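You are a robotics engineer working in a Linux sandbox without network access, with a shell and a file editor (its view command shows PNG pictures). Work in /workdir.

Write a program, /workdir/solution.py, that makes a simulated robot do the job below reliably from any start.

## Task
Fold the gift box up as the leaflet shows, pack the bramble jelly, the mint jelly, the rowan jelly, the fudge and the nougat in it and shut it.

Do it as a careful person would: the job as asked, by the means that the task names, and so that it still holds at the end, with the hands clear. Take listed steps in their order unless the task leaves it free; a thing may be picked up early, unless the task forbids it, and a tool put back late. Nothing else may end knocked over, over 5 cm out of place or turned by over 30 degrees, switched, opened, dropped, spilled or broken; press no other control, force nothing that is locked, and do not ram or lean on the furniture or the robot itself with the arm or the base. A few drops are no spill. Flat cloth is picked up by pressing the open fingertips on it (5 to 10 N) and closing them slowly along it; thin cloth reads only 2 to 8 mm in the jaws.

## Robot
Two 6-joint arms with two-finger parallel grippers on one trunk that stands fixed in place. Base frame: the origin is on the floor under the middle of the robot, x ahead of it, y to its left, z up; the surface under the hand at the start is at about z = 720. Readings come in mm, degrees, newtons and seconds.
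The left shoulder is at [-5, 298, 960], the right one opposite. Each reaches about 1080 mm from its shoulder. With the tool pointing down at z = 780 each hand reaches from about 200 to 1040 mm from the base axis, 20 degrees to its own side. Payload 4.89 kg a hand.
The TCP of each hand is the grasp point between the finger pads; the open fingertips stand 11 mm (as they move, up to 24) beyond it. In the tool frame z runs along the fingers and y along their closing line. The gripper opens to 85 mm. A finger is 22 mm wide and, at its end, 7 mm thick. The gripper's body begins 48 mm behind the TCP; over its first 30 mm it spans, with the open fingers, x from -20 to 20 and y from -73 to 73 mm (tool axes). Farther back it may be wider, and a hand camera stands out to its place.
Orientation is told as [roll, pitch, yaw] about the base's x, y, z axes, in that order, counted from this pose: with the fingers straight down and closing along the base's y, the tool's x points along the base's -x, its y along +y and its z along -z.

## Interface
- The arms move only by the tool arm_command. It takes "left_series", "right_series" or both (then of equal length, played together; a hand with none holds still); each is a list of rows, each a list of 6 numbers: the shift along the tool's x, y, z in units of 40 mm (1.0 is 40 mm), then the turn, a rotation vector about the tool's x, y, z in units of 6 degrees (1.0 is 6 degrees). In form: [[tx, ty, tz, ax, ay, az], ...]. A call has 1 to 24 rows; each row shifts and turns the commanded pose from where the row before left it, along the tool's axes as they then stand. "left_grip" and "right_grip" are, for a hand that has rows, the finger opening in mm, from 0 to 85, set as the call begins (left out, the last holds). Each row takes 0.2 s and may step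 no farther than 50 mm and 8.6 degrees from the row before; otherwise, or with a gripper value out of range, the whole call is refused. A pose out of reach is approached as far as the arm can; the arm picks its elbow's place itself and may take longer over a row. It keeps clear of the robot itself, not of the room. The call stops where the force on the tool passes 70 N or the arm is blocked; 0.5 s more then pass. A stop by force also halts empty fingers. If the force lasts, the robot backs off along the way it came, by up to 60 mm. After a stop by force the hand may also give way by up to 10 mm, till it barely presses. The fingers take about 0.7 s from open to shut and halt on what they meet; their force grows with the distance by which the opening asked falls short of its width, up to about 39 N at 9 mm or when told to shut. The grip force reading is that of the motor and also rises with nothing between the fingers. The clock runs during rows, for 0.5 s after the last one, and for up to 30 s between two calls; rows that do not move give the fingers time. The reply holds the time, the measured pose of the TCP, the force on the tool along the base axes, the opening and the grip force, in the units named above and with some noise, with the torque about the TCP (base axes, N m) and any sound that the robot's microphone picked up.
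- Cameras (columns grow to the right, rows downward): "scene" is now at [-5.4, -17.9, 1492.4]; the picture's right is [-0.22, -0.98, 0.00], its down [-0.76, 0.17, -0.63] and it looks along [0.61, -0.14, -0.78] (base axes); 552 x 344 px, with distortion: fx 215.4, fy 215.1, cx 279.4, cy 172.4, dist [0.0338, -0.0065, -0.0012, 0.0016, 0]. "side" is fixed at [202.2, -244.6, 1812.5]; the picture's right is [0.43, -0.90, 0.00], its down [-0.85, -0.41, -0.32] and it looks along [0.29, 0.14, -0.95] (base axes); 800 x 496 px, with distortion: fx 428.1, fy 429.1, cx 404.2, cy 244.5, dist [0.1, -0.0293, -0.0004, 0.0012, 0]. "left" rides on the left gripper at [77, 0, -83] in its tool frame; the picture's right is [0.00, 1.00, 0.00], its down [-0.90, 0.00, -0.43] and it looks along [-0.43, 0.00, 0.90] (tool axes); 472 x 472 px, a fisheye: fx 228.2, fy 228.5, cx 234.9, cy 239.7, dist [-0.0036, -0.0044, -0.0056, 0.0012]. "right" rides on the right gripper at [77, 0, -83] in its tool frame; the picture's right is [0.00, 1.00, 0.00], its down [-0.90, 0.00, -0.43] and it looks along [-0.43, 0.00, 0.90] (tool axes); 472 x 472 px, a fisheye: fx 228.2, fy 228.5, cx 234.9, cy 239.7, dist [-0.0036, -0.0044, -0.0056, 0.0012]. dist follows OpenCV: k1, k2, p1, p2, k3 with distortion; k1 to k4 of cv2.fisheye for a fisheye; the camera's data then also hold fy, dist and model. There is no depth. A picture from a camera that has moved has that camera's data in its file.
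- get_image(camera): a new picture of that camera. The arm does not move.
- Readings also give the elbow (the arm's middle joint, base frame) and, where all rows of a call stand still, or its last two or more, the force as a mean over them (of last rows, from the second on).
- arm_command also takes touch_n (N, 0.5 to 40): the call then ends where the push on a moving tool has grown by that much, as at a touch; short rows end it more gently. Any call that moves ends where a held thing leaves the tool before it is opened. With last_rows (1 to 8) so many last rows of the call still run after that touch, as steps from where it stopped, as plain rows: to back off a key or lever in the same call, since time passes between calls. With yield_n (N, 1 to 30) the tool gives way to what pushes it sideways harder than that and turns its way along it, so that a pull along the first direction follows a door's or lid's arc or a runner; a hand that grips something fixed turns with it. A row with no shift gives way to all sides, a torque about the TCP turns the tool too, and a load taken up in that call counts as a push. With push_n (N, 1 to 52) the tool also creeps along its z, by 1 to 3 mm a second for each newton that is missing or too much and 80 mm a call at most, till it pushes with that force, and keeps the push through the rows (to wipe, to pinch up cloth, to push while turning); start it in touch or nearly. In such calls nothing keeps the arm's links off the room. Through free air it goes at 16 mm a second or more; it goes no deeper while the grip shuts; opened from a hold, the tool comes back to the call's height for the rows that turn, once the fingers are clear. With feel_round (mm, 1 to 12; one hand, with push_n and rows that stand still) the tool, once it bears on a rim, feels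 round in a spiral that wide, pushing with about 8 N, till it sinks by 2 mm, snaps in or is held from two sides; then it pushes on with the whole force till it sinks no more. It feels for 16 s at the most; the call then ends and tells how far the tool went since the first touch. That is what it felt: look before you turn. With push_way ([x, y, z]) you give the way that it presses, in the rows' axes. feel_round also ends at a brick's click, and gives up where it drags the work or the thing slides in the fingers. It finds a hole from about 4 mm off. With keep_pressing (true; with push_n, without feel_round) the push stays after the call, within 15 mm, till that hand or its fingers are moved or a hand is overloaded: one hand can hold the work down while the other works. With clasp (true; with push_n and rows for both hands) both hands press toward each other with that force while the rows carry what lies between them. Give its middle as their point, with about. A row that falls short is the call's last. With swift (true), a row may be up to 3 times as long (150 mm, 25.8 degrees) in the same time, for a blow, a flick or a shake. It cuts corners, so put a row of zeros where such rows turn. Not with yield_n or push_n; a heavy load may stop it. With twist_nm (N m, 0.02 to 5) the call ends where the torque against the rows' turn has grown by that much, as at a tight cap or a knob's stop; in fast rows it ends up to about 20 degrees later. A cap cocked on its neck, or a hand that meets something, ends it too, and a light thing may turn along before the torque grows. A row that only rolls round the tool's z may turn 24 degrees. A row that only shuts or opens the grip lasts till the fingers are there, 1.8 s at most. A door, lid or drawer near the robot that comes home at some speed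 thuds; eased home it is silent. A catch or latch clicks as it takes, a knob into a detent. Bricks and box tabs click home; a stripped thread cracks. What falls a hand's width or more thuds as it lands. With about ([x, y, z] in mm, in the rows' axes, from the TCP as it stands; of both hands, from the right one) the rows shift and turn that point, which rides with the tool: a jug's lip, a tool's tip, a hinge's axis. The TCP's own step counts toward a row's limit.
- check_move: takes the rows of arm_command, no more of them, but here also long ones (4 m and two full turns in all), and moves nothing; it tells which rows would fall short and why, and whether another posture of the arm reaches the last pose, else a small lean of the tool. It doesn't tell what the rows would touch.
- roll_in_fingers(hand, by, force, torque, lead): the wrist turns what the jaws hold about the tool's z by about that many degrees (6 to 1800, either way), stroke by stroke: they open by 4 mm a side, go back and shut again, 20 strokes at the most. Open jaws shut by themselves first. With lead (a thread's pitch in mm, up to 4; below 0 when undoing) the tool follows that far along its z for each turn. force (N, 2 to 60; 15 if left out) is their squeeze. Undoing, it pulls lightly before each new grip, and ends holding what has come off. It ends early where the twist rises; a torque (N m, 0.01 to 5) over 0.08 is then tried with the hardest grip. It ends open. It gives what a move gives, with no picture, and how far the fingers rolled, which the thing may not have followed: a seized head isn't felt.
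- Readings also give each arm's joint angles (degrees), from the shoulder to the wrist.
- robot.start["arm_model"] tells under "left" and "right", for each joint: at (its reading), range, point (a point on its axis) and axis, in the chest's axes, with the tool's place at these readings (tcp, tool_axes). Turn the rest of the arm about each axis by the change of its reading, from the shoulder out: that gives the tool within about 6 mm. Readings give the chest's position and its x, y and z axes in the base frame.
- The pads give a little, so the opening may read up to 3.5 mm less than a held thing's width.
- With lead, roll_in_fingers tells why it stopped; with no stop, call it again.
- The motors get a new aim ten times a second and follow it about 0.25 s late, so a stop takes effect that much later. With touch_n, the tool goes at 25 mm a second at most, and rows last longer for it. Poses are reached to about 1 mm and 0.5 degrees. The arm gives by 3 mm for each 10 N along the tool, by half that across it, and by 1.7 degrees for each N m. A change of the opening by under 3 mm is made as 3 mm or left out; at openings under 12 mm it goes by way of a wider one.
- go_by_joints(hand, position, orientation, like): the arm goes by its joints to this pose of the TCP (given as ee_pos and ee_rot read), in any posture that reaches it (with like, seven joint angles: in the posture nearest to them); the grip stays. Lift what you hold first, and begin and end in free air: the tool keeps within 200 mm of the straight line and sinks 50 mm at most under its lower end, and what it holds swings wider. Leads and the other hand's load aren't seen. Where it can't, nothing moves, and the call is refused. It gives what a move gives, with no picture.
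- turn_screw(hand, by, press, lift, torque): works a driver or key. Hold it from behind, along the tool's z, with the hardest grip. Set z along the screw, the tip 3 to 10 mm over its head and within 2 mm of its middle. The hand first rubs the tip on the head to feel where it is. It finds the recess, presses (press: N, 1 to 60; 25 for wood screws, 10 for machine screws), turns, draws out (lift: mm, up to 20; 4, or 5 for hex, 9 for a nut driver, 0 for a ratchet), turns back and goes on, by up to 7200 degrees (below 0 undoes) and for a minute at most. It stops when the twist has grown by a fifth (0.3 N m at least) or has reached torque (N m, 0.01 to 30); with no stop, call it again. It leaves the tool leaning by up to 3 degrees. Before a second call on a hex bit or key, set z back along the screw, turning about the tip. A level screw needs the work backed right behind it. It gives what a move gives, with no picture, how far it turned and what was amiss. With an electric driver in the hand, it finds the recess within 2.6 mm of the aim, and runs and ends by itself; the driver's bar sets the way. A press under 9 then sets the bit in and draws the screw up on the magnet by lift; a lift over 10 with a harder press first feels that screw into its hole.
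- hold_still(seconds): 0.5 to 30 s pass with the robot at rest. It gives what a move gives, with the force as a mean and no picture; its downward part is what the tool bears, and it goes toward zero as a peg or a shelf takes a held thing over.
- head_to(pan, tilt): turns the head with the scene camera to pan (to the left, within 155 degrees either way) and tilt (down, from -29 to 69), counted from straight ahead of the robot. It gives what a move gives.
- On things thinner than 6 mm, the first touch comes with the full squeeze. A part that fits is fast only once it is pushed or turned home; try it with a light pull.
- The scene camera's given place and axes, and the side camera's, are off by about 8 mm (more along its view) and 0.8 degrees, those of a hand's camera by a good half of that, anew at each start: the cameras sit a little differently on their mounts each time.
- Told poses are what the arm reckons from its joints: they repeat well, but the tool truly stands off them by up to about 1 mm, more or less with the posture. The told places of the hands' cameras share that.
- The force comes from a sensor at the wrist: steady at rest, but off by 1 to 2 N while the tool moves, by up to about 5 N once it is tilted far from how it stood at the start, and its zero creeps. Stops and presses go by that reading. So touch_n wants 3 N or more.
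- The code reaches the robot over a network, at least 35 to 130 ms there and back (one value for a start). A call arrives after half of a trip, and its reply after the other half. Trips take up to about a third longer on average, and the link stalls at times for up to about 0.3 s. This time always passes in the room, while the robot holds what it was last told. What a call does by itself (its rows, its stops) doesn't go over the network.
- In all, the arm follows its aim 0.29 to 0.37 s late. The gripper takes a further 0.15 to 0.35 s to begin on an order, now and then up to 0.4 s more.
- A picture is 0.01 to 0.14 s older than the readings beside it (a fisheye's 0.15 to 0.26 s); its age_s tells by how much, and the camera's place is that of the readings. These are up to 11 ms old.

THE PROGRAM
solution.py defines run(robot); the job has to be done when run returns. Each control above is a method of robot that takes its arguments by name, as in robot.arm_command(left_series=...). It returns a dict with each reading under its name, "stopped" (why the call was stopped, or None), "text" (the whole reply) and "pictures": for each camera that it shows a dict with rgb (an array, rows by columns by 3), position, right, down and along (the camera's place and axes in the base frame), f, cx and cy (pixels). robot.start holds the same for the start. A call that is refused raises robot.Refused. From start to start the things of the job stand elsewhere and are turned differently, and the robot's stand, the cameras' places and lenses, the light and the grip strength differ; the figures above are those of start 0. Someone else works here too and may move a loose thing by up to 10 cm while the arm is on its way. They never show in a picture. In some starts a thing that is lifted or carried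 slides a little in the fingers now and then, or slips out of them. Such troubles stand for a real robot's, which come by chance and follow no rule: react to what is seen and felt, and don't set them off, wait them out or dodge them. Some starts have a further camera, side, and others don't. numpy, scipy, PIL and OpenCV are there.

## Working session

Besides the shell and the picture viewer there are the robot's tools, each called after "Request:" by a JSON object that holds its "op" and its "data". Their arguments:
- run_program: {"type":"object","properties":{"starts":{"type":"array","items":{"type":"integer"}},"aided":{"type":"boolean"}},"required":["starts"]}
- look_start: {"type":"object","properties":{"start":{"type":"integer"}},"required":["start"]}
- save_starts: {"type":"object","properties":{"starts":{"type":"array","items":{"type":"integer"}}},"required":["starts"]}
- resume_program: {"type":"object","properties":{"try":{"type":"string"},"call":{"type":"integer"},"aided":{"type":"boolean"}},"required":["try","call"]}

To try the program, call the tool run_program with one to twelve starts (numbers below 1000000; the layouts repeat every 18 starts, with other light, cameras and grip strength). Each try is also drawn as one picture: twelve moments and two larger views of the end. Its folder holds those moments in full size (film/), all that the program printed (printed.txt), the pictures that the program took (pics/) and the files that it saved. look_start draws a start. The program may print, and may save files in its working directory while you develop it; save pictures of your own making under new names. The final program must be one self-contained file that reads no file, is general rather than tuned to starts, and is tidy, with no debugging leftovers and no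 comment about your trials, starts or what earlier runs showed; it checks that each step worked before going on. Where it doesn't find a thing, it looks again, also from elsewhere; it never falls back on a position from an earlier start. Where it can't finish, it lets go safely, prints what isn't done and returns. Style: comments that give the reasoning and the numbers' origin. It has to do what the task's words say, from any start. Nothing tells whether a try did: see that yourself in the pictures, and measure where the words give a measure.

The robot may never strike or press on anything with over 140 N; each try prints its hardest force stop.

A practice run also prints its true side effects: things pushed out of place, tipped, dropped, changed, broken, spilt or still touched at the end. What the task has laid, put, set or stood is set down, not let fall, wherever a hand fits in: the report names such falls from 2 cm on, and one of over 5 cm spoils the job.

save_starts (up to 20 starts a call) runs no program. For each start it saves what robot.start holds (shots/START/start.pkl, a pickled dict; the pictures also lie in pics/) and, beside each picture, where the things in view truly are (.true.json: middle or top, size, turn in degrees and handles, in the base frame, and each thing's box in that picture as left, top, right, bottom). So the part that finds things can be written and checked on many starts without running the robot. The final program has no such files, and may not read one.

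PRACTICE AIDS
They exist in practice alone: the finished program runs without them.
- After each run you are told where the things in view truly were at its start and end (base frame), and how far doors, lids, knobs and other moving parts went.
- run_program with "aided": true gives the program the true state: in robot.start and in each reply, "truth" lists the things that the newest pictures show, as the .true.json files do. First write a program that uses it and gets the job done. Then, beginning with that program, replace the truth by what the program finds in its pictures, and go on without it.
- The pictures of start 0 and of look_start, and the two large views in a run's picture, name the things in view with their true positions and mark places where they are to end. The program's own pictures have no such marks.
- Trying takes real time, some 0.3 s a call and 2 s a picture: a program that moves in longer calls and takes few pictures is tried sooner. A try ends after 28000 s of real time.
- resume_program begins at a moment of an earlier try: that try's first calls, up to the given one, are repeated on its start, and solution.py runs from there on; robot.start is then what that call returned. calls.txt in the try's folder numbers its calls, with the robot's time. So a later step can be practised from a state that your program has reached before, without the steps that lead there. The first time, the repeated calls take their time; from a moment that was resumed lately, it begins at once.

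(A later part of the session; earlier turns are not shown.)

```bash
cd /workdir && cat src/h_fold.py
```

```text
# ---------------------------------------------------------------- folding

def outer_face(angle, distance):
    """A point on a folding panel's outer face, as (outward from its crease, up from the table)."""
    cos, sin = heading(angle)
    return np.array([distance * cos + CARD / 2 * sin, CARD / 2 + distance * sin - CARD / 2 * cos])


def on_inner_wall(front, total, distance):
    """A point on the inner wall while it rolls over; the narrow wall top takes 0.6 of the bend between them."""
    top = front + min(0.6 * (total - front), 90)
    return WALL_HEIGHT * heading(front) + TOP_WIDTH * heading(top) + outer_face(total, distance)


class Tips:
    """Poses for two fingertips side by side along a crease, whose frame has x outward and z up."""

    def __init__(self, frame, opening, camera_outward=True):
        self.frame, self.opening, self.side = frame, opening, 1 if camera_outward else -1

    def __call__(self, first, second=None, lean=0, up=0, face=1):
        """Put the fingers' inward face (face -1: outward, 0: middle), up from their ends, at these (x, z)."""
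        first, second = np.array(first, float), np.array(first if second is None else second, float)
        dx, dz = second - first
        apart = self.opening + 4.8   # between the middles of the two tips
        closing = -self.side * unit((dx, math.sqrt(max(apart ** 2 - dx ** 2 - dz ** 2, 1)), dz))
        cos, sin = heading(lean)
        pointing = np.array([-sin, 0, -cos])
        axes = tool_axes(pointing - closing * (pointing @ closing), closing)
        x, z = (first + second) / 2
        return tool_at(self.frame, (x, 0, z), axes, (-FINGER * self.side * face, 0, tip_length(self.opening) - up))

    def shut(self):
        return Tips(self.frame, 0, self.side > 0)


class Folder:
    """Folds the creases. One hand pins the blank to the table while the other works.

    A crease yields at about 240 N mm and springs back to 0.65 * (angle - 12) after being held
    for 8 s, so each panel is folded well past square.
    """

    DWELL = 8

    def __init__(self, arms, scene, mover):
        self.arms, self.scene, self.mover = arms, scene, mover
        self.begun = set()   # the creases that have been tried

    @property
    def front_hand(self):
        return self.scene.box.hands()[0]

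    @property
    def lid_hand(self):
        return self.scene.box.hands()[1]

    def frame(self, x=0, y=0, facing=0):
        return self.scene.box.working_frame() @ pose((x, y, 0), turn(Z, facing))

    def named(self, sx, part):
        return ('left ' if sx * self.scene.box.mirror() < 0 else 'right ') + part

    def overview(self, height=170):
        """Both hands let go, and look at the box from where they see no panel edge-on."""
        self.arms.lift_both(self.scene.level() + height)
        self.arms.move({self.front_hand: [tool_at(self.frame(), (45, -135, height), DOWN)],
                        self.lid_hand: [tool_at(self.frame(), (45, 200, height), DOWN)]}, dict.fromkeys(HANDS, 85))
        views = self.scene.look()
        self.arms.settle()
        return views

    def prepare(self, creases=()):
        """See where everything is now, and how those of these creases stand that were tried before."""
        scene, views = self.scene, self.overview()
        scene.follow(views, {name: scene.box[name] for name in creases if name in self.begun})
        scene.spot(views, scene.items)
        if self.mover.make_room():
            scene.follow(self.overview())

    def verify(self, least):
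        """Check that each of these creases stays folded by at least its angle."""
        self.scene.follow(self.overview(), {name: self.scene.box[name] for name in least})
        for name, angle in least.items():
            if self.scene.box[name] < angle:
                raise Trouble(f'the {name} does not stay folded')

    def hold(self, hand, touching, force):
        """Hold the box down, and see that it has not been moved while the hand was on its way."""
        before = self.scene.box
        self.arms.press(hand, touching, force)
        self.scene.follow(self.scene.look())
        if np.any(np.array(self.scene.box.distance(before)) > (12, 6)):
            raise Trouble('the box has moved')

    def pin(self, hand, y, lean, force=25):
        """Hold the blank on its middle line, leaning toward this hand's own end to leave the other one room."""
        axes = turn(X, lean if hand == self.front_hand else -lean) @ DOWN
        self.hold(hand, tool_at(self.frame(), (0, y, CARD + 1.5), axes), force)

    def get_under(self, hand, tips, edge, push=7, overhang=0):
        """Get two fingertips under a cut edge that lies flat on the table, that far from its crease.

        The first finger pushes into the edge and lifts it by friction; the second slides in below
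        before the first lets go and joins it.
        """
        arms = self.arms
        outward = tips.frame[:3, 0]
        out = edge + 6 + overhang
        arms.go(hand, tips((out, 90), (out + 5, 90)), grip=tips.opening)
        arms.lower(hand, tips((out, 6), (out + 5, 7)))
        rest = arms.force(hand)
        for _ in range(4):
            arms.go(hand, tips((edge + 5, -2), (edge + 10, 0)), step=3)
            excess = (arms.force(hand) - rest)[2] - 3.5
            if abs(excess) < 2:
                break
            tips.frame = shifted(tips.frame, GIVE * excess * Z)
        for _ in range(3):
            arms.go(hand, *[tips((edge - push, -2), (edge - push + 9, 0))] * 2, step=2)
            if (arms.force(hand) - rest) @ outward > 8:
                break
            tips.frame = shifted(tips.frame, -3 * outward)
        x = edge - push
        arms.go(hand, tips((x - 0.5, 10), (x + 9, 1)), tips((x - 0.5, 10), (x - 1.5, 1.5)), step=2)
        arms.go(hand, tips((x + 9, 10), (x - 1.5, 2)), tips((x + 9, 2), (x - 1.5, 2)), tips((x, 2)), step=3)

    @staticmethod
    def behind(tips, edge, angle):
        """The fingers behind a rising panel, overlapping its edge by about 9 mm."""
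        if angle >= 90:
            return tips(outer_face(angle, edge - 9))
        inset, drop = np.interp(angle, (0, 50, 85), (6, 5, 0)), np.interp(angle, (60, 90), (6, 9))
        return tips(outer_face(angle, edge - inset) - (0, drop))

    def fold_panel(self, hand, name, tips, edge, furthest):
        """Crease a short panel so that it stays up."""
        arms, scene = self.arms, self.scene
        start = scene.box[name]
        self.begun.add(name)
        if start < 35:
            self.get_under(hand, tips, edge)
            arms.go(hand, *[self.behind(tips, edge, angle) for angle in np.r_[15:50:3, 50:101:5]])
        else:
            arms.go(hand, tips((edge + 6, 90)), grip=tips.opening)
            arms.lower(hand, tips((edge + 6, 15)))
            arms.go(hand, *[self.behind(tips, edge, angle) for angle in np.linspace(start - 10, 100, 10)])
        # Past square the load is along the fingers, which an open finger can't bear.
        arms.go(hand, *[tips(outer_face(angle, edge - 7)) for angle in np.linspace(100, furthest, 12)], grip=0)
        arms.wait(self.DWELL)
        arms.go(hand, *[tips(outer_face(angle, edge - 7)) for angle in np.linspace(furthest, 62, 12)])
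        arms.go(hand, shifted(arms.aim[hand], 90 * Z), grip=tips.opening)
        scene.follow(scene.look(), {name: 82})

    def sides(self):
        least = {'left side': 68, 'right side': 68}
        self.prepare(least)
        self.pin(self.lid_hand, 45, 35)
        for sx in (-1, 1):
            name = self.named(sx, 'side')
            if self.scene.box[name] < least[name]:
                # 139 asked gives 135, beyond which the straight ears would meet the base.
                tips = Tips(self.frame(sx * SIDE_X, -15, 90 - 90 * sx), 50, sx < 0)
                self.fold_panel(self.front_hand, name, tips, SIDE_HEIGHT, 139)
        self.verify(least)

    def fold_ear(self, hand, name, sx, sy):
        """Sweep an ear in about its upright crease with shut fingers."""
        arms, scene, frame = self.arms, self.scene, self.frame()
        self.begun.add(name)
        # A back ear that overhangs the back wall's crease would block it, so these go further.
        height, furthest = 20, 138 if sy < 0 else 150
        crease = np.array([sx * (SIDE_X + 5), sy * EAR_Y])   # the side leans out by 5 mm at the finger's height
        # The fingers' narrow edge faces the ear at the end of the sweep; the camera stays on the robot's side.
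        axes = turn(Z, -45 * sx * sy) @ DOWN

        def at(angle, z=height, gap=0):
            cos, sin = heading(angle)
            stand_off = CARD / 2 + gap + np.abs(heading(angle - 135)) @ (FINGER, 14)
            place = crease + 40 * np.array([-sx * sin, sy * cos]) + stand_off * np.array([sx * cos, sy * sin])
            return tool_at(frame, (*place, z), axes)

        arms.go(hand, shifted(arms.aim[hand], max(frame[2, 3] + 115 - arms.aim[hand][2, 3], 0) * Z),
                at(0, 90, 18), grip=0)
        arms.lower(hand, at(0, gap=18))
        arms.go(hand, *[at(angle) for angle in np.linspace(0, furthest, 16)], step=8)
        arms.wait(self.DWELL)
        arms.go(hand, *[at(angle) for angle in np.linspace(furthest, 65, 8)], at(65, 100))
        scene.follow(scene.look(), {name: 82})

    def ears(self, sy):
        worker, holder = (self.front_hand, self.lid_hand)[::-sy]
        names = {sx: self.named(sx, 'front ear' if sy < 0 else 'back ear') for sx in (-1, 1)}
        least = dict.fromkeys(names.values(), 68)
        self.prepare(least)
        self.pin(holder, -40 * sy, 35, 15)
        for sx, name in names.items():
            if self.scene.box[name] < least[name]:
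                self.fold_ear(worker, name, sx, sy)
        self.verify(least)

    def ramp_up(self, hand, tips, edge, lean):
        """Raise a long panel to 40 degrees on leaning fingers; upright ones would buckle its creases."""
        self.arms.go(hand, tips((edge - 6, 10), up=8), tips((edge - 6, 14), lean=lean / 2, up=10),
                     tips((edge - 5, 25), lean=lean, up=12), tips((edge - 6, 31), lean=lean, up=20), step=3, spin=4)
        first = math.degrees(math.asin(36 / edge))
        self.arms.go(hand, *[tips(outer_face(angle, edge - 3), lean=lean, up=20) for angle in np.arange(first, 41, 3)])

    def roll_front_wall(self):
        """Raise the front wall and crease its two upper folds with shut fingers."""
        arms, scene, hand = self.arms, self.scene, self.front_hand
        edge = WALL_HEIGHT + TOP_WIDTH + INNER_HEIGHT
        tips = Tips(self.frame(0, FRONT_Y, -90), 46)   # both fingers fit between the tabs
        self.get_under(hand, tips, edge)
        self.ramp_up(hand, tips, edge, 30)
        arms.go(hand, *[tips(outer_face(angle, edge - np.interp(angle, (42, 60), (3, 12))),
                             lean=np.interp(angle, (60, 95), (30, 0)), up=np.interp(angle, (42, 60), (20, 0)))
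                        for angle in np.r_[42:97:3]])
        # The wall has pushed the ears square, and its upper creases bend a little under the fingers.
        scene.box.update({'left front ear': 89, 'right front ear': 89, 'wall top': 7, 'inner wall': 6})
        scene.follow(scene.look(), {'front wall': 88})
        if scene.box['front wall'] < 65:
            raise Trouble('the front wall did not come up')
        finger = Tips(self.frame(0, FRONT_Y, -90), 0)

        def on_edge(front, total):
            if total <= 180:
                return finger(on_inner_wall(front, total, 50) - (0, 2), face=0)
            return finger(on_inner_wall(front, total, 39) - (0, 2.5), face=-1)

        arms.go(hand, *[finger(on_inner_wall(93, total, 45)) for total in (110, 115, 120, 125)], on_edge(94, 140),
                grip=0, step=6)
        # Pushing on the inner wall's end holds the front wall back. Past square it would jam the ears.
        arms.go(hand, *[on_edge(front, total) for front, total in zip(np.linspace(94, 76, 5), np.linspace(140, 148, 5))],
                *[on_edge(np.interp(total, (180, 215), (75, 82)), total) for total in range(155, 216, 5)])
        arms.wait(self.DWELL)
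        arms.go(hand, *[on_edge(82, total) for total in (205, 195, 185)],
                *[finger(point, face=0) for point in ((-20, 56), (-2, 57), (5, 62), (15, 75), (25, 100))], step=5)
        arms.go(hand, finger((25, 140), face=0))

    def pinch_front_wall(self):
        """Squeeze the inner wall down against the front wall, so that its tabs stand over their slots."""
        arms, hand, frame = self.arms, self.front_hand, self.frame(-22, FRONT_Y, -90)

        def jaws(outer, inner):
            span = np.array([inner[0] - outer[0], 0, inner[1] - outer[1]])
            opening = np.linalg.norm(span)
            axes = tool_axes((-span[2], 0, span[0]), span)
            x, z = (np.asarray(outer) + inner) / 2
            return tool_at(frame, (x, 0, z), axes, (0, 0, tip_length(opening))), opening

        def leaning(outer):
            return jaws(outer, outer + 73 * heading(120))[0]

        # The outer finger stands the wall up again. The jaws then shut in short steps, since they
        # and the arm don't start together, and the inner finger has to land on the inner wall's face.
        arms.go(hand, leaning((85, 75)), grip=73)
        arms.go(hand, leaning((40, 32)), leaning((5, 32)), step=10)
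        stages = [((5, 32), (5, 32) + opening * heading(angle)) for opening, angle in ((66, 123), (59, 128), (53, 135))]
        for total in range(180, 261, 10):
            inner = on_inner_wall(np.interp(total, (205, 230), (83, 89)), total, np.interp(total, (180, 200), (36, 40)))
            height = min(32, inner[1] - np.interp(total, (200, 240), (10, 0)))
            stages.append(((np.interp(total, (205, 230), (5, 1.5)), height), inner))
        for outer, inner in stages:
            goal, opening = jaws(outer, inner)
            arms.go(hand, goal, goal, grip=opening)
        # The tabs now scrape over the base, which takes the full squeeze for about 10 s.
        arms.go(hand, jaws((1.5, 17), (-7.5, 17))[0], grip=0)

    def seat_front_wall(self):
        """The other hand presses the pinched wall's top down till the tabs are home; they click at 15 N."""
        arms, hand = self.arms, self.lid_hand
        finger = Tips(self.frame(72, FRONT_Y, 90), 0)
        arms.rise(hand, 125)
        for sway in (-2, 2) * 8:
            if arms.opening(self.front_hand) < 10.5:   # three layers of card read 9.2
                break
            arms.go(self.front_hand, *[shifted(arms.aim[self.front_hand], sway * Z)] * 8)
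        arms.press(hand, finger((TOP_WIDTH, WALL_HEIGHT + 6), lean=30, face=0), 32)
        arms.grip(self.front_hand, 40)
        arms.rise(hand, 30)
        arms.go(hand, finger((130, 150), lean=30, face=0))
        arms.rise(self.front_hand, 100)

    def front_wall(self):
        arms, scene = self.arms, self.scene
        self.prepare(('front wall', 'wall top', 'inner wall'))
        if not arms.clicks:
            self.pin(self.lid_hand, 45, 25)
            self.begun.add('front wall')
            if 'inner wall' not in self.begun:
                self.roll_front_wall()
                self.begun.update(('wall top', 'inner wall'))
            self.pinch_front_wall()
            self.seat_front_wall()
        if not arms.clicks:
            raise Trouble('the tabs of the front wall did not click')
        scene.box.update({name: 90 for name in CREASES if 'front' in name or 'side' in name},
                         **{'wall top': 92, 'inner wall': 87})

    def swing_lid_up(self, edge):
        """Raise the back wall, and the lid with it, up to the ears. Returns the fingers' poses."""
        tips = Tips(self.frame(0, BACK_Y, 90), 50, False)
        self.get_under(self.lid_hand, tips, edge, 6, 15 * (self.scene.box['flap'] > 35))
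        self.ramp_up(self.lid_hand, tips, edge, 40)
        self.arms.go(self.lid_hand, *[tips(outer_face(angle, edge - np.interp(angle, (45, 60), (3, 25))), lean=40,
                                           up=np.interp(angle, (45, 60), (20, 0))) for angle in range(42, 100, 4)])
        return tips

    def find_lid(self, step):
        """Look at the box and return the lid's angle from flat. After a failed try it may stand anyhow."""
        if step in self.begun:
            return self.scene.follow_lid(self.overview(290))
        self.scene.follow(self.overview())
        self.begun.add(step)
        return 0

    def back_wall(self):
        """Crease the back wall. Only the shut lid can hold it up, so it is laid back for the next steps."""
        arms, scene, hand = self.arms, self.scene, self.lid_hand
        if 'back wall' not in self.begun:
            self.prepare()
        self.find_lid('back wall')
        self.hold(self.front_hand, Tips(self.frame(0, -35, -90), 0)((0, CARD), lean=20, face=-1), 25)
        if scene.box['back wall'] < 18:
            edge = FLAP_Y + FLAP_HEIGHT - BACK_Y
            tips = self.swing_lid_up(edge)
            arms.go(hand, *[tips(outer_face(angle, edge - 25), lean=40) for angle in range(95, 39, -5)],
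                    tips((edge + 10, 150), lean=40))
            scene.follow_lid(scene.look())
            if scene.box['back wall'] < 18:   # it springs back to about 30
                raise Trouble('the back wall did not come up')
        self.lay_lid_back()

    def lay_lid_back(self):
        """Push the lid down on the table again, while the other hand holds the tray."""
        arms, hand = self.arms, self.lid_hand
        finger = Tips(self.frame(0, BACK_Y, 90), 0, False)
        arms.go(hand, finger((280, 270)), finger((70, 270), face=0), grip=0)
        arms.go(hand, *[finger(135 * heading(angle) + (0, CARD), face=0) for angle in range(60, -1, -5)])
        arms.wait(self.DWELL)
        self.scene.box.update({'back wall': 0, 'lid': 0})

    def wings_and_flap(self):
        """They are creased while the lid lies flat, since it then has the table to back it.

        Wings under 85 would land on the sides. The flap is left at about 80, since its spring
        against the front wall is what holds the lid shut.
        """
        least = {'left wing': 85, 'right wing': 85, 'flap': 68}
        self.prepare(least)
        self.pin(self.front_hand, 175, 25)
        for sx in (-1, 1):
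            name = self.named(sx, 'wing')
            if self.scene.box[name] < least[name]:
                tips = Tips(self.frame(sx * WING_X, 240, 90 - 90 * sx), 44, sx < 0)
                self.fold_panel(self.lid_hand, name, tips, WING_HEIGHT - 1, 157)
        if self.scene.box['flap'] < least['flap']:
            self.fold_panel(self.lid_hand, 'flap', Tips(self.frame(0, FLAP_Y, 90), 50), FLAP_HEIGHT, 136)
        self.verify(least)

    def check_contents(self):
        """Everything has to be seen in its slot before the lid hides it."""
        scene, views = self.scene, self.overview()
        scene.follow(views)
        seen = scene.spot(views, scene.items)
        for item in scene.items:
            if item not in seen or np.linalg.norm(item.place - self.mover.slot(item)) > 15:
                self.mover.pack(item)

    def on_lid(self, total, wall=90):
        """Shut fingers on the lid's outer face, when lid and back wall together have turned by total."""
        finger = Tips(self.frame(0, BACK_Y, 90), 0, False)
        return finger(WALL_HEIGHT * heading(wall) + outer_face(total, 138), lean=np.interp(total, (100, 170), (40, 15)))

    def on_flap(self, total, inward=13):
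        """Shut fingers on the flap's outer face, that far inside the front wall's crease."""
        crease = CARD / 2 + WALL_HEIGHT + (FLAP_Y - LID_Y) * heading(total)[1]
        # Lower than 66 the leaning fingers would meet the front wall.
        return Tips(self.frame(0, FRONT_Y, -90), 0)((-inward, max(crease - 28, 66)), lean=35)

    def stand_lid_up(self, total):
        """Bring the lid upright, with the other hand holding the front wall down."""
        arms, scene, hand = self.arms, self.scene, self.lid_hand
        front = Tips(self.frame(0, FRONT_Y, -90), 0)
        self.hold(self.front_hand, front((-TOP_WIDTH / 2, WALL_HEIGHT + CARD), lean=20, face=-1), 25)
        if total < 40:
            self.swing_lid_up(FLAP_Y - BACK_Y + CARD / 2)
        else:
            wall = scene.box['back wall']
            behind = self.on_lid(total - 15, wall - 5)
            arms.go(hand, shifted(behind, 120 * Z), grip=0)
            arms.lower(hand, behind)
            arms.go(hand, *[self.on_lid(*angles) for angles in np.linspace((total - 15, wall - 5), (102, 90), 8)])
        if scene.follow_lid(scene.look()) < 85:
            raise Trouble('the lid did not come up')

    def tuck_flap(self):
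        """Swing the lid over, with the other hand steering the flap in behind the front wall."""
        arms, hand, helper = self.arms, self.lid_hand, self.front_hand
        if not arms.go(hand, *[self.on_lid(total) for total in range(105, 136, 5)], grip=0):
            raise Trouble('the lid met something')
        arms.rise(helper, 8)
        arms.go(helper, self.on_flap(158, -35))
        arms.go(hand, *[self.on_lid(total) for total in (142, 148, 153, 158)])
        arms.go(helper, self.on_flap(158), step=5)
        totals = range(159, 170)
        if not arms.move({hand: [self.on_lid(total) for total in totals],
                          helper: [self.on_flap(total) for total in totals]}, touch_n=12):
            raise Trouble('the lid met something')
        arms.go(helper, self.on_flap(169, -40))

    def shut_lid(self):
        arms, scene, hand = self.arms, self.scene, self.lid_hand
        total = self.find_lid('lid')
        if total < 160:
            self.stand_lid_up(total)
            self.tuck_flap()
        else:
            arms.go(hand, shifted(self.on_lid(160), 40 * Z), grip=0)
        arms.go(hand, *[self.on_lid(total) for total in np.arange(170, 184.1, 0.5)], touch_n=15)
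        arms.wait(self.DWELL)
        arms.go(hand, shifted(arms.aim[hand], 25 * Z), step=2)
        scene.box.update({'left wing': 90, 'right wing': 90, 'flap': 90})
        views = self.overview()
        # Seen from above, a lid that is slightly ajar hides in the tray's outline; a low view shows it.
        arms.go(self.front_hand, tool_at(self.frame(), (-110, -90, 130), turn(Y, -30) @ DOWN))
        total = scene.follow_lid(views + scene.look(self.front_hand))
        arms.lift_both(scene.level() + 200)
        if total < 176:
            raise Trouble('the lid does not stay shut')
```

```bash
cd /workdir && cat dev/build.py dev/sum.sh dev/log.sh dev/m.py dev/ed.py dev/v10.py; ls dev runs | head -120
```

```text
# usage: build.py exp.py [run state]   or   build.py final
import sys, glob, base64, zlib, pickle
src = ''.join(open(f).read() for f in sorted(glob.glob('/workdir/src/*.py')))
if sys.argv[1] != 'final':
    src += open('/workdir/dev/harness.py').read()
    if len(sys.argv) > 2:
        f = sorted(glob.glob(f'/workdir/runs/{sys.argv[2]}*/state_{sys.argv[3]}.pkl'))[-1]; raw = open(f, 'rb').read()
        src += f'\nSTATE = {base64.b64encode(zlib.compress(raw))!r}\n'; print(f, 'call', pickle.loads(raw)['n'])
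    src += open(f'/workdir/dev/{sys.argv[1]}.py').read()
open('/workdir/solution.py', 'w').write(src); compile(src, 'solution.py', 'exec')
#!/bin/bash
# short summary of a run's logs: troubles, odd events and the end state
n=$(ls /workdir/runs | tail -1 | cut -c1-3); n=${1:-$n}
for d in /workdir/runs/${n}_*; do echo "#### $(basename $d) $(grep -h '^site' $d/log.txt | cut -c1-20) $(grep -o 'edge .*' $d/log.txt) parks $(grep -c 'park:.*set_down' $d/log.txt)"
grep -h -E "TROUBLE|GIVE UP|END|NOT SEEN|STOPPED|FAILED|heard|passed its|blocked|reach|truth None" $d/log.txt | grep -v "^== " | grep -v "seat_front_wall.*heard: click, click" | sed 's/ [LR]S=[0-9./]*//g; s/ [LR][FB]E=[0-9./]*//g' | cut -c1-${W:-190} | head -${N:-14}; grep -h "shut_lid.*follow_lid" $d/log.txt | tail -1 | grep -o "BW=.*"; done
#!/bin/bash
# last run's logs
n=$(ls /workdir/runs | tail -1 | cut -c1-3); n=${1:-$n}
for d in /workdir/runs/${n}_*; do echo "#### $(basename $d)"; cat $d/log.txt | grep -v "left the tool" | cut -c1-${W:-210}; done
import sys, cv2, numpy as np, glob
# usage: m.py run n[:x0,y0,x1,y1] ... -> pics/a.png
d = sorted(glob.glob("/workdir/runs/%s" % (sys.argv[1] + "*" * ("_" not in sys.argv[1]))))[-1] if sys.argv[1] != '-' else sorted(glob.glob('/workdir/runs/*'))[-1]
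H = 472; ims = []
for a in sys.argv[2:]:
    n, *c = a.split(':')
    fs = sorted(glob.glob(d+'/pics/*.png'))
    f = fs[int(n)] if n[0] == '-' else [x for x in fs if x.split('/')[-1].startswith(n)][0]
    im = cv2.imread(f)
    if c: x0,y0,x1,y1 = map(int, c[0].split(',')); im = im[y0:y1, x0:x1]
    im = cv2.resize(im, (int(im.shape[1]*H/im.shape[0]), H), interpolation=cv2.INTER_CUBIC)
    cv2.putText(im, f.split('/')[-1][:-4], (4,16), 0, .5, (0,255,255), 1); ims.append(im)
rows = [[]]
for im in ims:
    if sum(i.shape[1] for i in rows[-1]) + im.shape[1] > 1500: rows.append([])
    rows[-1].append(im)
rows = [np.hstack(r) for r in rows if r]; W = max(r.shape[1] for r in rows)
cv2.imwrite('/workdir/pics/a.png', np.vstack([np.pad(r, ((0,0),(0,W-r.shape[1]),(0,0))) for r in rows]))
def sub(p, a, b, n=1):
    p='/workdir/'+p; s=open(p).read(); assert s.count(a)>=1, (p,a); open(p,'w').write(s.replace(a,b) if n==0 else s.replace(a,b,n))
def cut(p, a, b, new):
    p='/workdir/'+p; s=open(p).read(); i=s.index(a); j=s.index(b,i) if b else len(s); open(p,'w').write(s[:i]+new+s[j:])
import sys,glob,pickle,time; sys.path.insert(0,'/workdir/dev'); import cam
exec(''.join(open(f).read() for f in sorted(glob.glob('/workdir/src/*.py'))))
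exec(open('/workdir/dev/vlib.py').read().split('\n',2)[2])
def V(run, st, *ns):
    fs=[glob.glob(f'/workdir/runs/{run}/pics/{n:03d}_*.png')[0][:-4] for n in ns]
    return [View(f.split('_')[-1], cam.load(f), st['mounts']) for f in fs]
def ST(run, k): return pickle.load(open(f'/workdir/runs/{run}/state_{k}.pkl','rb'))
def SC(st):
    sc=Scene(None); sc.box=Box(st['box']); sc.mounts=st['mounts']; return sc
def show(b): return ' '.join(f'{k[:1]+k.split()[-1][:3] if " " in k else k}={v:.1f}' for k,v in b.items() if abs(v)>.5)
def tool(v):
    c=unit([-0.43,0,0.9]); R=np.column_stack([[0,1,0],np.cross(c,[0,1,0]),c]); return v.told@np.linalg.inv(pose((77,0,-83),R))
dev:
__pycache__
aid.py
build.py
cam.py
e1.py
e10.py
e11.py
e12.py
e13.py
e14.py
e15.py
e2.py
e3.py
e4.py
e5.py
e6.py
e7.py
e8.py
e9.py
ed.py
harness.py
layouts.py
lib0.py
lib1.py
log.sh
m.py
sum.sh
t.py
v1.py
v10.py
v2.py
v3.py
v4.py
v5.py
v6.py
v7.py
v8.py
v9.py
vlib.py
x1.py
x2.py
x3.py

runs:
002_start11
003_start13
004_start13
005_start13
006_start13
007_start13
008_start4
009_start13
010_start13
011_start13
012_start13
013_start13
014_start13
015_start13
016_start13
017_start13
018_start13
019_start13
020_start13
021_start13
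022_start13
023_start13
024_start13
025_start13
026_start13
027_start13
028_start13
029_start13
030_start13
031_start13
032_start13
032_start16
032_start9
033_start13
034_start13
035_start13
036_start13
037_start13
038_start13
039_start13
040_start13
041_start13
042_start13
043_start13
044_start13
045_start13
046_start13
047_start0
047_start1
047_start11
047_start13
048_start13
049_start13
050_start1
050_start14
050_start15
050_start16
050_start2
050_start4
050_start6
050_start9
```

```bash
cd /workdir && cat dev/harness.py dev/x1.py dev/x2.py; dev/sum.sh 050
```

```text
# ================= dev harness
import pickle, base64, builtins, sys, traceback, time
np.set_printoptions(precision=1, suppress=True, linewidth=200)
_LOG = open('log.txt', 'w')
def print(*a, **k):
    builtins.print(*a, file=_LOG, flush=True)
SH = {'left side':'LS','right side':'RS','left front ear':'LFE','right front ear':'RFE','left back ear':'LBE','right back ear':'RBE','front wall':'FW','wall top':'WT','inner wall':'IW','back wall':'BW','lid':'LID','left wing':'LW','right wing':'RW','flap':'FL'}
class Proxy:
    def __init__(s, robot, n=0):
        s.r = robot; s.start = robot.start; s.n = n; s.Refused = robot.Refused; s.truth = {}; s.fresh = {}; s.t = 0; s.verbose = False
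    def __getattr__(s, name):
        def call(**k):
            r = getattr(s.r, name)(**k); s.n += 1; s.t = r.get('time_s', s.t)
            odd = [l for l in r['text'].split('\n') if not re.match('time_s|left_|right_|chest|head pan|(left|right) joints allow|hardest press|stops so far', l)]
            if name != 'get_image': s.fresh = {}
            if odd and name != 'get_image': print(f'   [{s.n}] {where()}', ' | '.join(odd).split('; the commanded pose')[0].replace('the force on the tool changed by as much as was asked', 'TOUCH')[:230])
            if name == 'arm_command' and s.verbose: print(f'   [{s.n}] {where()}', *[f'{h[0]}: F{np.array(r[h+"_ft_force"])} w{r[h+"_grip_width"]}' for h in HANDS if h+'_series' in k])
            for t in r.get('truth', []) if name == 'get_image' else []:
                key = t['name'].replace('gift box ', '').replace('lid wing', 'wing').replace('lid flap', 'flap'); s.truth[key] = t; s.fresh[key] = t
            return r
        return call
def where():
    return '>'.join(f'{f.name}:{f.lineno}' for f in traceback.extract_stack() if f.name not in ('<module>', 'call', 'where', 'go', 'move', 'run', 'follow_', 'attempt', '_follow', 'report', '<lambda>') and 'solution' in f.filename)[-60:]
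_follow0 = Scene.follow
def _follow(s, views, *a):
    try:
        sup = _follow0(s, views, *a); sh = '%.2f' % share(sup)
    except Trouble:
        report(s, 'FAILED'); raise
    report(s, sh); return sup
Scene.follow = _follow
def report(s, tag=''):
    p = s.arms.robot; b = s.box; t = p.fresh.get('gift box')
    out = f'[{p.n}] t={p.t:.0f} {where()} {tag} box {b["x"]:.1f} {b["y"]:.1f} {b["z"]:.1f} {b["yaw"]:.1f}'
    if t: out += f' (err {b["x"]-t["centre"][0]:.1f} {b["y"]-t["centre"][1]:.1f} {wrap(b["yaw"]-t["yaw"]):.1f})'
    for k, n in SH.items():
        tr = p.fresh.get(k, {}).get('now')
        if (abs(b[k]) > 3 or (tr and abs(tr) > 3)) and not (abs(b[k] - 90) < 6 and abs((tr or 90) - 90) < 6 and n not in ('BW', 'LID')): out += f' {n}={b[k]:.0f}' + (f'/{tr:.0f}' if tr is not None else '')
    print(out)
def TT(arms, tag='', cams=HANDS):
    p = arms.robot
    for c in cams: p.get_image(camera=c)
    print(f'   TT[{p.n}]', tag, ' '.join(f'{n}={p.fresh[k]["now"]}' for k, n in SH.items() if k in p.fresh and abs(p.fresh[k]['now']) > 3), *[f'{h[0]}F{arms.force(h)}' for h in HANDS])
TRIES, STOP = 4, 99
_init0 = Folder.__init__
def _init(s, arms, *a):
    _init0(s, arms, *a); s.begun = arms.begun
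Folder.__init__ = _init
def hook(arms, scene, mover): pass
_ch0 = Mover.check_hold
def _ch(s, hand, grasp, ok):
    print(f'   hold[{s.arms.robot.n}] {grasp.item.name[:3]} y{grasp.yaw:.0f} l{grasp.lean} w={s.arms.opening(hand)} g={s.arms.reply[hand+"_gripper_force"]} z={s.arms.pose(hand)[2,3]:.1f} F{s.arms.force(hand)}' + ('' if ok else ' STOPPED'))
    _ch0(s, hand, grasp, ok)
Mover.check_hold = _ch
_spot0 = Scene.spot
def _spot(s, views, items):
    seen = _spot0(s, views, items); p = s.arms.robot; out = []
    for i in items:
        t = p.fresh.get(i.name)
        if i in seen and t:
            e = i.place - t['centre'][:2]
            if len(items) == 1 or np.abs(e).max() > 8: out.append(f'{i.name[:3]} at {i.place} err {e}' + ('' if i.is_jar else f' {wrap(i.yaw-t["yaw"],180):.0f}') + f' z{t["centre"][2]}')
        elif len(items) == 1 or i in seen: out.append(f'{i.name[:3]} {"seen at %s" % i.place if i in seen else "NOT SEEN"} truth {t}')
    if out: print(f'   spot[{p.n}]', *out)
    return seen
Scene.spot = _spot
def checkpoint(name, arms, scene, mover, what=''):
    p = arms.robot
    st = dict(n=p.n, aim=arms.aim, holding=arms.holding, clicks=arms.clicks, mounts=scene.mounts, box=dict(scene.box), items=[dict(i.__dict__) for i in scene.items], at=name,
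              edge=scene.table.edge, room=np.minimum(scene.table.room, 255).astype(np.uint8), site=mover.site and dict(mover.site), begun=set(arms.begun))
    pickle.dump(st, open(f'state_{name}.pkl', 'wb')); print(f'== {name} {what}: call {p.n} t={p.t:.0f}')
def restore(robot):
    import zlib
    st = pickle.loads(zlib.decompress(base64.b64decode(STATE)))
    arms = Arms(Proxy(robot, st['n'])); arms.aim, arms.holding, arms.clicks = st['aim'], st['holding'], st['clicks']
    scene = Scene(arms); scene.mounts = st['mounts']; scene.box = Box(st['box'])
    for i, d in zip(scene.items, st['items']): i.place, i.yaw = d['place'], d['yaw']
    scene.table = Table.__new__(Table); scene.table.grid = table_grid(4); scene.table.edge = st['edge']; scene.table.room = st['room'].astype(float)
    mover = Mover(arms, scene); mover.site = st['site'] and Box(st['site'])
    Scene.set_level = lambda s, z: s.box.update(z=z)
    return arms, scene, mover, st['begun'], st['at']

def spy(arms, names, cams=('right',)):
    """log the truth after every go() called directly from these functions"""
    go0 = Arms.go
    def go(s, *a, **k):
        r = go0(s, *a, **k); f = sys._getframe(1)
        if f.f_code.co_name in names or f.f_code.co_name == 'grip' and f.f_back.f_code.co_name in names: TT(s, f'{f.f_code.co_name}:{f.f_lineno} w={s.opening(a[0])}', cams)
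        return r
    Arms.go = go

def run(robot):
    global STATE
    if 'STATE' in globals(): arms, scene, mover, begun, at = restore(robot)
    else:
        arms = Arms(Proxy(robot)); scene = Scene(arms); mover = Mover(arms, scene); begun = set(); at = 0
    arms.begun = begun
    hook(arms, scene, mover)
    for i, (what, how) in enumerate(steps(scene, mover, Folder(arms, scene, mover))):
        if i < at: continue
        if i: checkpoint(i, arms, scene, mover, what)
        for attempt in range(TRIES):
            try:
                how(); break
            except (Trouble, robot.Refused) as e:
                print('TROUBLE', what, ':', e, [f'{f.name}:{f.lineno}' for f in traceback.extract_tb(e.__traceback__)][1:]); TT(arms)
                try: mover.let_go()
                except (Trouble, robot.Refused) as e: print('TROUBLE let go', e)
        else:
            print('GIVE UP'); return
        if i == 0: print('mounts', *scene.mounts.values(), 'edge', scene.table.edge, [t.name for t in scene.items if t.place is None])
        if i == 1: print('site', mover.site['x'], mover.site['y'], 'mounts', *scene.mounts.values())
        if i >= STOP: break
    arms.wait(5); TT(arms, 'END')

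def run(robot):
    global STATE
    if 'STATE' in globals(): arms, scene, mover, begun, at = restore(robot)
    else:
        arms = Arms(Proxy(robot)); scene = Scene(arms); mover = Mover(arms, scene); begun = set(); at = 0
    arms.begun = begun
    hook(arms, scene, mover)
    for i, (what, how) in enumerate(steps(arms, scene, mover)):
        if i < at: continue
        if i: checkpoint(i, arms, scene, mover, what)
        for attempt in range(TRIES):
            try:
                how(); break
            except (Trouble, robot.Refused) as e:
                print('TROUBLE', what, ':', e, [f'{f.name}:{f.lineno}' for f in traceback.extract_tb(e.__traceback__)][1:]); TT(arms)
                try: mover.let_go()
                except (Trouble, robot.Refused) as e: print('TROUBLE let go', e)
        else:
            print('GIVE UP'); return
        if i == 0: print('mounts', *scene.mounts.values(), 'edge', scene.table.edge, [(t.name[:3], t.place if t.place is None else (t.place-arms.robot.truth[t.name]['centre'][:2]).round(1)) for t in scene.items if t.name in arms.robot.truth])
        if i == 1: print('site', mover.site['x'], mover.site['y'], 'mounts', *scene.mounts.values())
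        if i >= STOP: break
    arms.wait(5); TT(arms, 'END')
TRIES = 2
def hook(arms, scene, mover):
    spy(arms, ('shut_lid', 'tuck_flap'), ('left', 'right', 'side'))
#### 050_start1 site 714.0 60 mounts edge 524.0 [] parks 2
   [489] pack:1015>pick:960>travel:948 left hand out of reach, approached as far as the arm can: row 13 (row 13: joint 6 at its end (1 is at the shoulder); short by 10.0 mm and 8.0 degrees)
TROUBLE pack the nougat : a pose was out of reach ['pack:1015', 'pick:960', 'travel:948', 'go:648', 'move:629']
   [496] pack:1015>pick:960>travel:948 left hand out of reach, approached as far as the arm can: row 3 (row 3: joint 6 at its end (1 is at the shoulder); short by 9.0 mm and 7.0 degrees)
TROUBLE pack the nougat : a pose was out of reach ['pack:1015', 'pick:960', 'travel:948', 'go:648', 'move:629']
   [503] pack:1015>pick:960>travel:948 left hand out of reach, approached as far as the arm can: row 3 (row 3: joint 6 at its end (1 is at the shoulder); short by 10.0 mm and 8.0 degrees)
TROUBLE pack the nougat : a pose was out of reach ['pack:1015', 'pick:960', 'travel:948', 'go:648', 'move:629']
   [510] pack:1015>pick:960>travel:948 left hand out of reach, approached as far as the arm can: row 3 (row 3: joint 6 at its end (1 is at the shoulder); short by 10.0 mm and 8.0 degrees)
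TROUBLE pack the nougat : a pose was out of reach ['pack:1015', 'pick:960', 'travel:948', 'go:648', 'move:629']
GIVE UP
#### 050_start14 site 734.0 -110 moun edge 568.0 [] parks 2
   spot[473] fud NOT SEEN truth {'name': 'fudge', 'centre': [699.0, -145.0, 735.0], 'size': [70.0, 42.0, 24.0], 'yaw': -89.0, 'tilt': 0, 'foot_top_z': [723.0, 747.0]}
TROUBLE pack the fudge : the fudge does not stand where it was put ['pack:1028', 'set_down:995']
   spot[482] fud NOT SEEN truth {'name': 'fudge', 'centre': [699.0, -145.0, 735.0], 'size': [70.0, 42.0, 24.0], 'yaw': -89.0, 'tilt': 0, 'foot_top_z': [723.0, 747.0]}
TROUBLE pack the fudge : the fudge is no longer where it was ['pack:1015', 'pick:963']
   hold[526] nou y19 l10 w=38.4 g=0.1 z=811.1 F[ 0.9 -0.3  0.8] STOPPED
TROUBLE pack the nougat : the nougat is not in the fingers ['pack:1015', 'pick:973', '_ch:1563', 'check_hold:980']
   TT[628] END FW=89.5 WT=94.2 IW=85.0 BW=87.5 LW=91.4 FL=87.5 lF[1.6 0.5 0.1] rF[ 0.3  0.  -1.6]
BW=87 LID=91/92
#### 050_start15 site 750.0 -100 moun edge 572.0 [] parks 3
   hold[493] fud y-54 l0 w=38.4 g=0.0 z=827.8 F[ 1.1 -0.4 -0.4] STOPPED
TROUBLE pack the fudge : the fudge is not in the fingers ['pack:1018', 'pick:973', '_ch:1563', 'check_hold:980']
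   hold[533] nou y-11 l0 w=38.4 g=0.1 z=828.1 F[ 1.1 -0.3  0.6] STOPPED
TROUBLE pack the nougat : the nougat is not in the fingers ['pack:1023', '_ch:1563', 'check_hold:980']
   TT[622] END FW=89.5 WT=92.6 IW=86.6 BW=87.6 LW=92.0 FL=86.6 lF[ 0.6 -0.2  0.3] rF[ 0.3  1.4 -1.2]
BW=87 LID=90/93
#### 050_start16 site 666.0 70 mounts edge 476.0 [] parks 1
   TT[527] END FW=89.5 WT=92.5 IW=86.7 BW=87.5 RW=90.1 FL=87.6 lF[0.6 0.8 1.1] rF[ 0.8 -0.6  0.3]
BW=88 LID=90/92
#### 050_start2 site 712.0 -50 mount edge 528.0 [] parks 3
TROUBLE pack the bramble jelly : the bramble jelly is not in the fingers ['pack:1015', 'pick:971', '_ch:1563', 'check_hold:980']
   hold[465] min y0 l0 w=31.2 g=0.0 z=838.1 F[0.  0.  0.1] STOPPED
TROUBLE pack the mint jelly : the mint jelly is not in the fingers ['pack:1023', '_ch:1563', 'check_hold:980']
   spot[474] min NOT SEEN truth {'name': 'mint jelly', 'centre': [748.0, -41.0, 744.0], 'size': [43.0, 43.0, 42.0], 'yaw': -46.0, 'tilt': 180, 'foot_top_z': [723.0, 765.0]}
TROUBLE pack the mint jelly : the mint jelly is no longer where it was ['pack:1015', 'pick:963']
   spot[484] min NOT SEEN truth {'name': 'mint jelly', 'centre': [748.0, -41.0, 744.0], 'size': [43.0, 43.0, 42.0], 'yaw': -46.0, 'tilt': 180, 'foot_top_z': [723.0, 765.0]}
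   spot[488] min NOT SEEN truth {'name': 'mint jelly', 'centre': [748.0, -41.0, 744.0], 'size': [43.0, 43.0, 42.0], 'yaw': -46.0, 'tilt': 180, 'foot_top_z': [723.0, 765.0]}
   spot[492] min NOT SEEN truth {'name': 'mint jelly', 'centre': [748.0, -41.0, 744.0], 'size': [43.0, 43.0, 42.0], 'yaw': -46.0, 'tilt': 180, 'foot_top_z': [723.0, 765.0]}
   spot[496] min NOT SEEN truth {'name': 'mint jelly', 'centre': [748.0, -41.0, 744.0], 'size': [43.0, 43.0, 42.0], 'yaw': -46.0, 'tilt': 180, 'foot_top_z': [723.0, 765.0]}
TROUBLE pack the mint jelly : the mint jelly is not in sight ['pack:1015', 'pick:955', 'seek:779']
   spot[506] min NOT SEEN truth {'name': 'mint jelly', 'centre': [748.0, -41.0, 744.0], 'size': [43.0, 43.0, 42.0], 'yaw': -46.0, 'tilt': 180, 'foot_top_z': [723.0, 765.0]}
   spot[510] min NOT SEEN truth {'name': 'mint jelly', 'centre': [748.0, -41.0, 744.0], 'size': [43.0, 43.0, 42.0], 'yaw': -46.0, 'tilt': 180, 'foot_top_z': [723.0, 765.0]}
   spot[514] min NOT SEEN truth {'name': 'mint jelly', 'centre': [748.0, -41.0, 744.0], 'size': [43.0, 43.0, 42.0], 'yaw': -46.0, 'tilt': 180, 'foot_top_z': [723.0, 765.0]}
   spot[518] min NOT SEEN truth {'name': 'mint jelly', 'centre': [748.0, -41.0, 744.0], 'size': [43.0, 43.0, 42.0], 'yaw': -46.0, 'tilt': 180, 'foot_top_z': [723.0, 765.0]}
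#### 050_start4 site 742.0 -100 moun edge 576.0 [] parks 4
TROUBLE fold up the lid's wings and flap : the right wing does not stay folded ['wings_and_flap:1401', 'verify:1127']
TROUBLE fold up the lid's wings and flap : the right wing does not stay folded ['wings_and_flap:1401', 'verify:1127']
   TT[672] END FW=89.5 WT=94.2 IW=85.0 BW=87.5 LW=91.0 FL=87.6 lF[0.7 1.4 0.4] rF[ 1.  -1.1 -0.2]
BW=87 LID=91/92
#### 050_start6 site 738.0 -100 moun edge 572.0 [] parks 2
   TT[549] END FW=89.5 WT=93.8 IW=85.4 BW=87.5 LW=90.8 FL=87.0 lF[ 0.4  1.  -0.8] rF[ 1.2  1.5 -0.4]
BW=87 LID=90/93
#### 050_start9 site 738.0 -100 moun edge 572.0 [] parks 2
TROUBLE shut the lid : the holding hand found nothing to press on ['shut_lid:1458', 'stand_lid_up:1427', 'hold:1132', 'press:687']
   TT[580] END FW=89.5 WT=94.2 IW=84.9 BW=87.5 LW=90.2 FL=87.3 lF[0.3 0.6 0.3] rF[0.3 0.2 0.2]
BW=87 LID=91/92
```

```bash
cd /workdir && sed -n '/pack the mint/,$p' runs/050_start2/log.txt | cut -c1-260 | head -60; ls runs/050_start2/pics | tail -40; ls runs/050_start2
```

```text
== 9 pack the mint jelly: call 453 t=821
   spot[458] min at [ 837. -295.] err [0. 0.] z741.0
   hold[463] min y0 l0 w=42.8 g=21.1 z=758.0 F[ 0.3 -0.7  0.5]
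   hold[464] min y0 l0 w=42.8 g=21.3 z=838.5 F[-0.1 -0.4 -1.9]
   [465] pack:1023>travel:948 stopped in row 10 (right hand): the held thing left the tool
   hold[465] min y0 l0 w=31.2 g=0.0 z=838.1 F[0.  0.  0.1] STOPPED
TROUBLE pack the mint jelly : the mint jelly is not in the fingers ['pack:1023', '_ch:1563', 'check_hold:980']
   TT[467]  LS=89.7 RS=89.7 RFE=89.6 LBE=87.3 RBE=87.8 FW=89.5 WT=94.4 IW=84.8 lF[-0.6 -0.4  0.5] rF[0.  0.  0.1]
   spot[474] min NOT SEEN truth {'name': 'mint jelly', 'centre': [748.0, -41.0, 744.0], 'size': [43.0, 43.0, 42.0], 'yaw': -46.0, 'tilt': 180, 'foot_top_z': [723.0, 765.0]}
TROUBLE pack the mint jelly : the mint jelly is no longer where it was ['pack:1015', 'pick:963']
   TT[476]  LS=89.7 RS=89.7 LFE=89.6 RFE=89.6 RBE=87.8 FW=89.5 WT=94.4 IW=84.8 FL=79.5 lF[-0.5 -0.6  1.2] rF[-0.2 -0.1 -0.4]
   spot[484] min NOT SEEN truth {'name': 'mint jelly', 'centre': [748.0, -41.0, 744.0], 'size': [43.0, 43.0, 42.0], 'yaw': -46.0, 'tilt': 180, 'foot_top_z': [723.0, 765.0]}
   spot[488] min NOT SEEN truth {'name': 'mint jelly', 'centre': [748.0, -41.0, 744.0], 'size': [43.0, 43.0, 42.0], 'yaw': -46.0, 'tilt': 180, 'foot_top_z': [723.0, 765.0]}
   spot[492] min NOT SEEN truth {'name': 'mint jelly', 'centre': [748.0, -41.0, 744.0], 'size': [43.0, 43.0, 42.0], 'yaw': -46.0, 'tilt': 180, 'foot_top_z': [723.0, 765.0]}
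   spot[496] min NOT SEEN truth {'name': 'mint jelly', 'centre': [748.0, -41.0, 744.0], 'size': [43.0, 43.0, 42.0], 'yaw': -46.0, 'tilt': 180, 'foot_top_z': [723.0, 765.0]}
TROUBLE pack the mint jelly : the mint jelly is not in sight ['pack:1015', 'pick:955', 'seek:779']
   TT[498]  LS=89.7 LFE=89.6 LBE=87.3 FW=89.5 WT=94.4 IW=84.8 LW=91.2 FL=79.5 lF[-1.1 -0.2  1.1] rF[ 0.4  0.3 -0.5]
   spot[506] min NOT SEEN truth {'name': 'mint jelly', 'centre': [748.0, -41.0, 744.0], 'size': [43.0, 43.0, 42.0], 'yaw': -46.0, 'tilt': 180, 'foot_top_z': [723.0, 765.0]}
   spot[510] min NOT SEEN truth {'name': 'mint jelly', 'centre': [748.0, -41.0, 744.0], 'size': [43.0, 43.0, 42.0], 'yaw': -46.0, 'tilt': 180, 'foot_top_z': [723.0, 765.0]}
   spot[514] min NOT SEEN truth {'name': 'mint jelly', 'centre': [748.0, -41.0, 744.0], 'size': [43.0, 43.0, 42.0], 'yaw': -46.0, 'tilt': 180, 'foot_top_z': [723.0, 765.0]}
   spot[518] min NOT SEEN truth {'name': 'mint jelly', 'centre': [748.0, -41.0, 744.0], 'size': [43.0, 43.0, 42.0], 'yaw': -46.0, 'tilt': 180, 'foot_top_z': [723.0, 765.0]}
TROUBLE pack the mint jelly : the mint jelly is not in sight ['pack:1015', 'pick:955', 'seek:779']
   TT[520]  LS=89.7 LFE=89.6 LBE=87.3 FW=89.5 WT=94.4 IW=84.8 LW=91.2 FL=79.5 lF[-0.3 -0.1  0.8] rF[-0.1  0.1  0.1]
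GIVE UP
536_left.json
536_left.png
537_right.json
537_right.png
540_left.json
540_left.png
541_right.json
541_right.png
544_left.json
544_left.png
545_right.json
545_right.png
548_left.json
548_left.png
549_right.json
549_right.png
550_left.json
550_left.png
551_right.json
551_right.png
558_left.json
558_left.png
559_right.json
559_right.png
562_left.json
562_left.png
563_right.json
563_right.png
566_left.json
566_left.png
567_right.json
567_right.png
570_left.json
570_left.png
571_right.json
571_right.png
572_left.json
572_left.png
573_right.json
573_right.png
calls.txt
film
film.png
log.txt
pics
printed.txt
solution.py
state_1.pkl
state_2.pkl
state_3.pkl
state_4.pkl
state_5.pkl
state_6.pkl
state_7.pkl
state_8.pkl
state_9.pkl
```

```bash
cd /workdir && cat runs/050_start2/printed.txt | head -30; sed -n 455,480p runs/050_start2/calls.txt | cut -c1-150; ls runs/050_start2/pics | grep png | sed -n '/^48/,/^53/p' | tr '\n' ' '
```

```text
455 823.0 s arm_command
456 825.9 s arm_command
457 827.0 s hold_still
458 827.0 s get_image
459 828.6 s arm_command
460 831.3 s arm_command
461 833.0 s arm_command
462 834.1 s hold_still
463 835.1 s hold_still
464 837.0 s arm_command
465 839.5 s arm_command
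466 839.5 s get_image
467 839.6 s get_image
468 841.9 s arm_command
469 842.8 s arm_command
470 843.6 s arm_command
471 844.7 s arm_command
472 848.0 s arm_command
473 849.1 s hold_still
474 849.1 s get_image
475 849.3 s get_image
476 849.3 s get_image
477 851.2 s arm_command
478 852.1 s arm_command
479 853.0 s arm_command
480 853.9 s arm_command
482_right.png 485_right.png 494_left.png 495_right.png 505_right.png 510_right.png 518_left.png 519_right.png 526_right.png 527_left.png 528_right.png 536_left.png 
```

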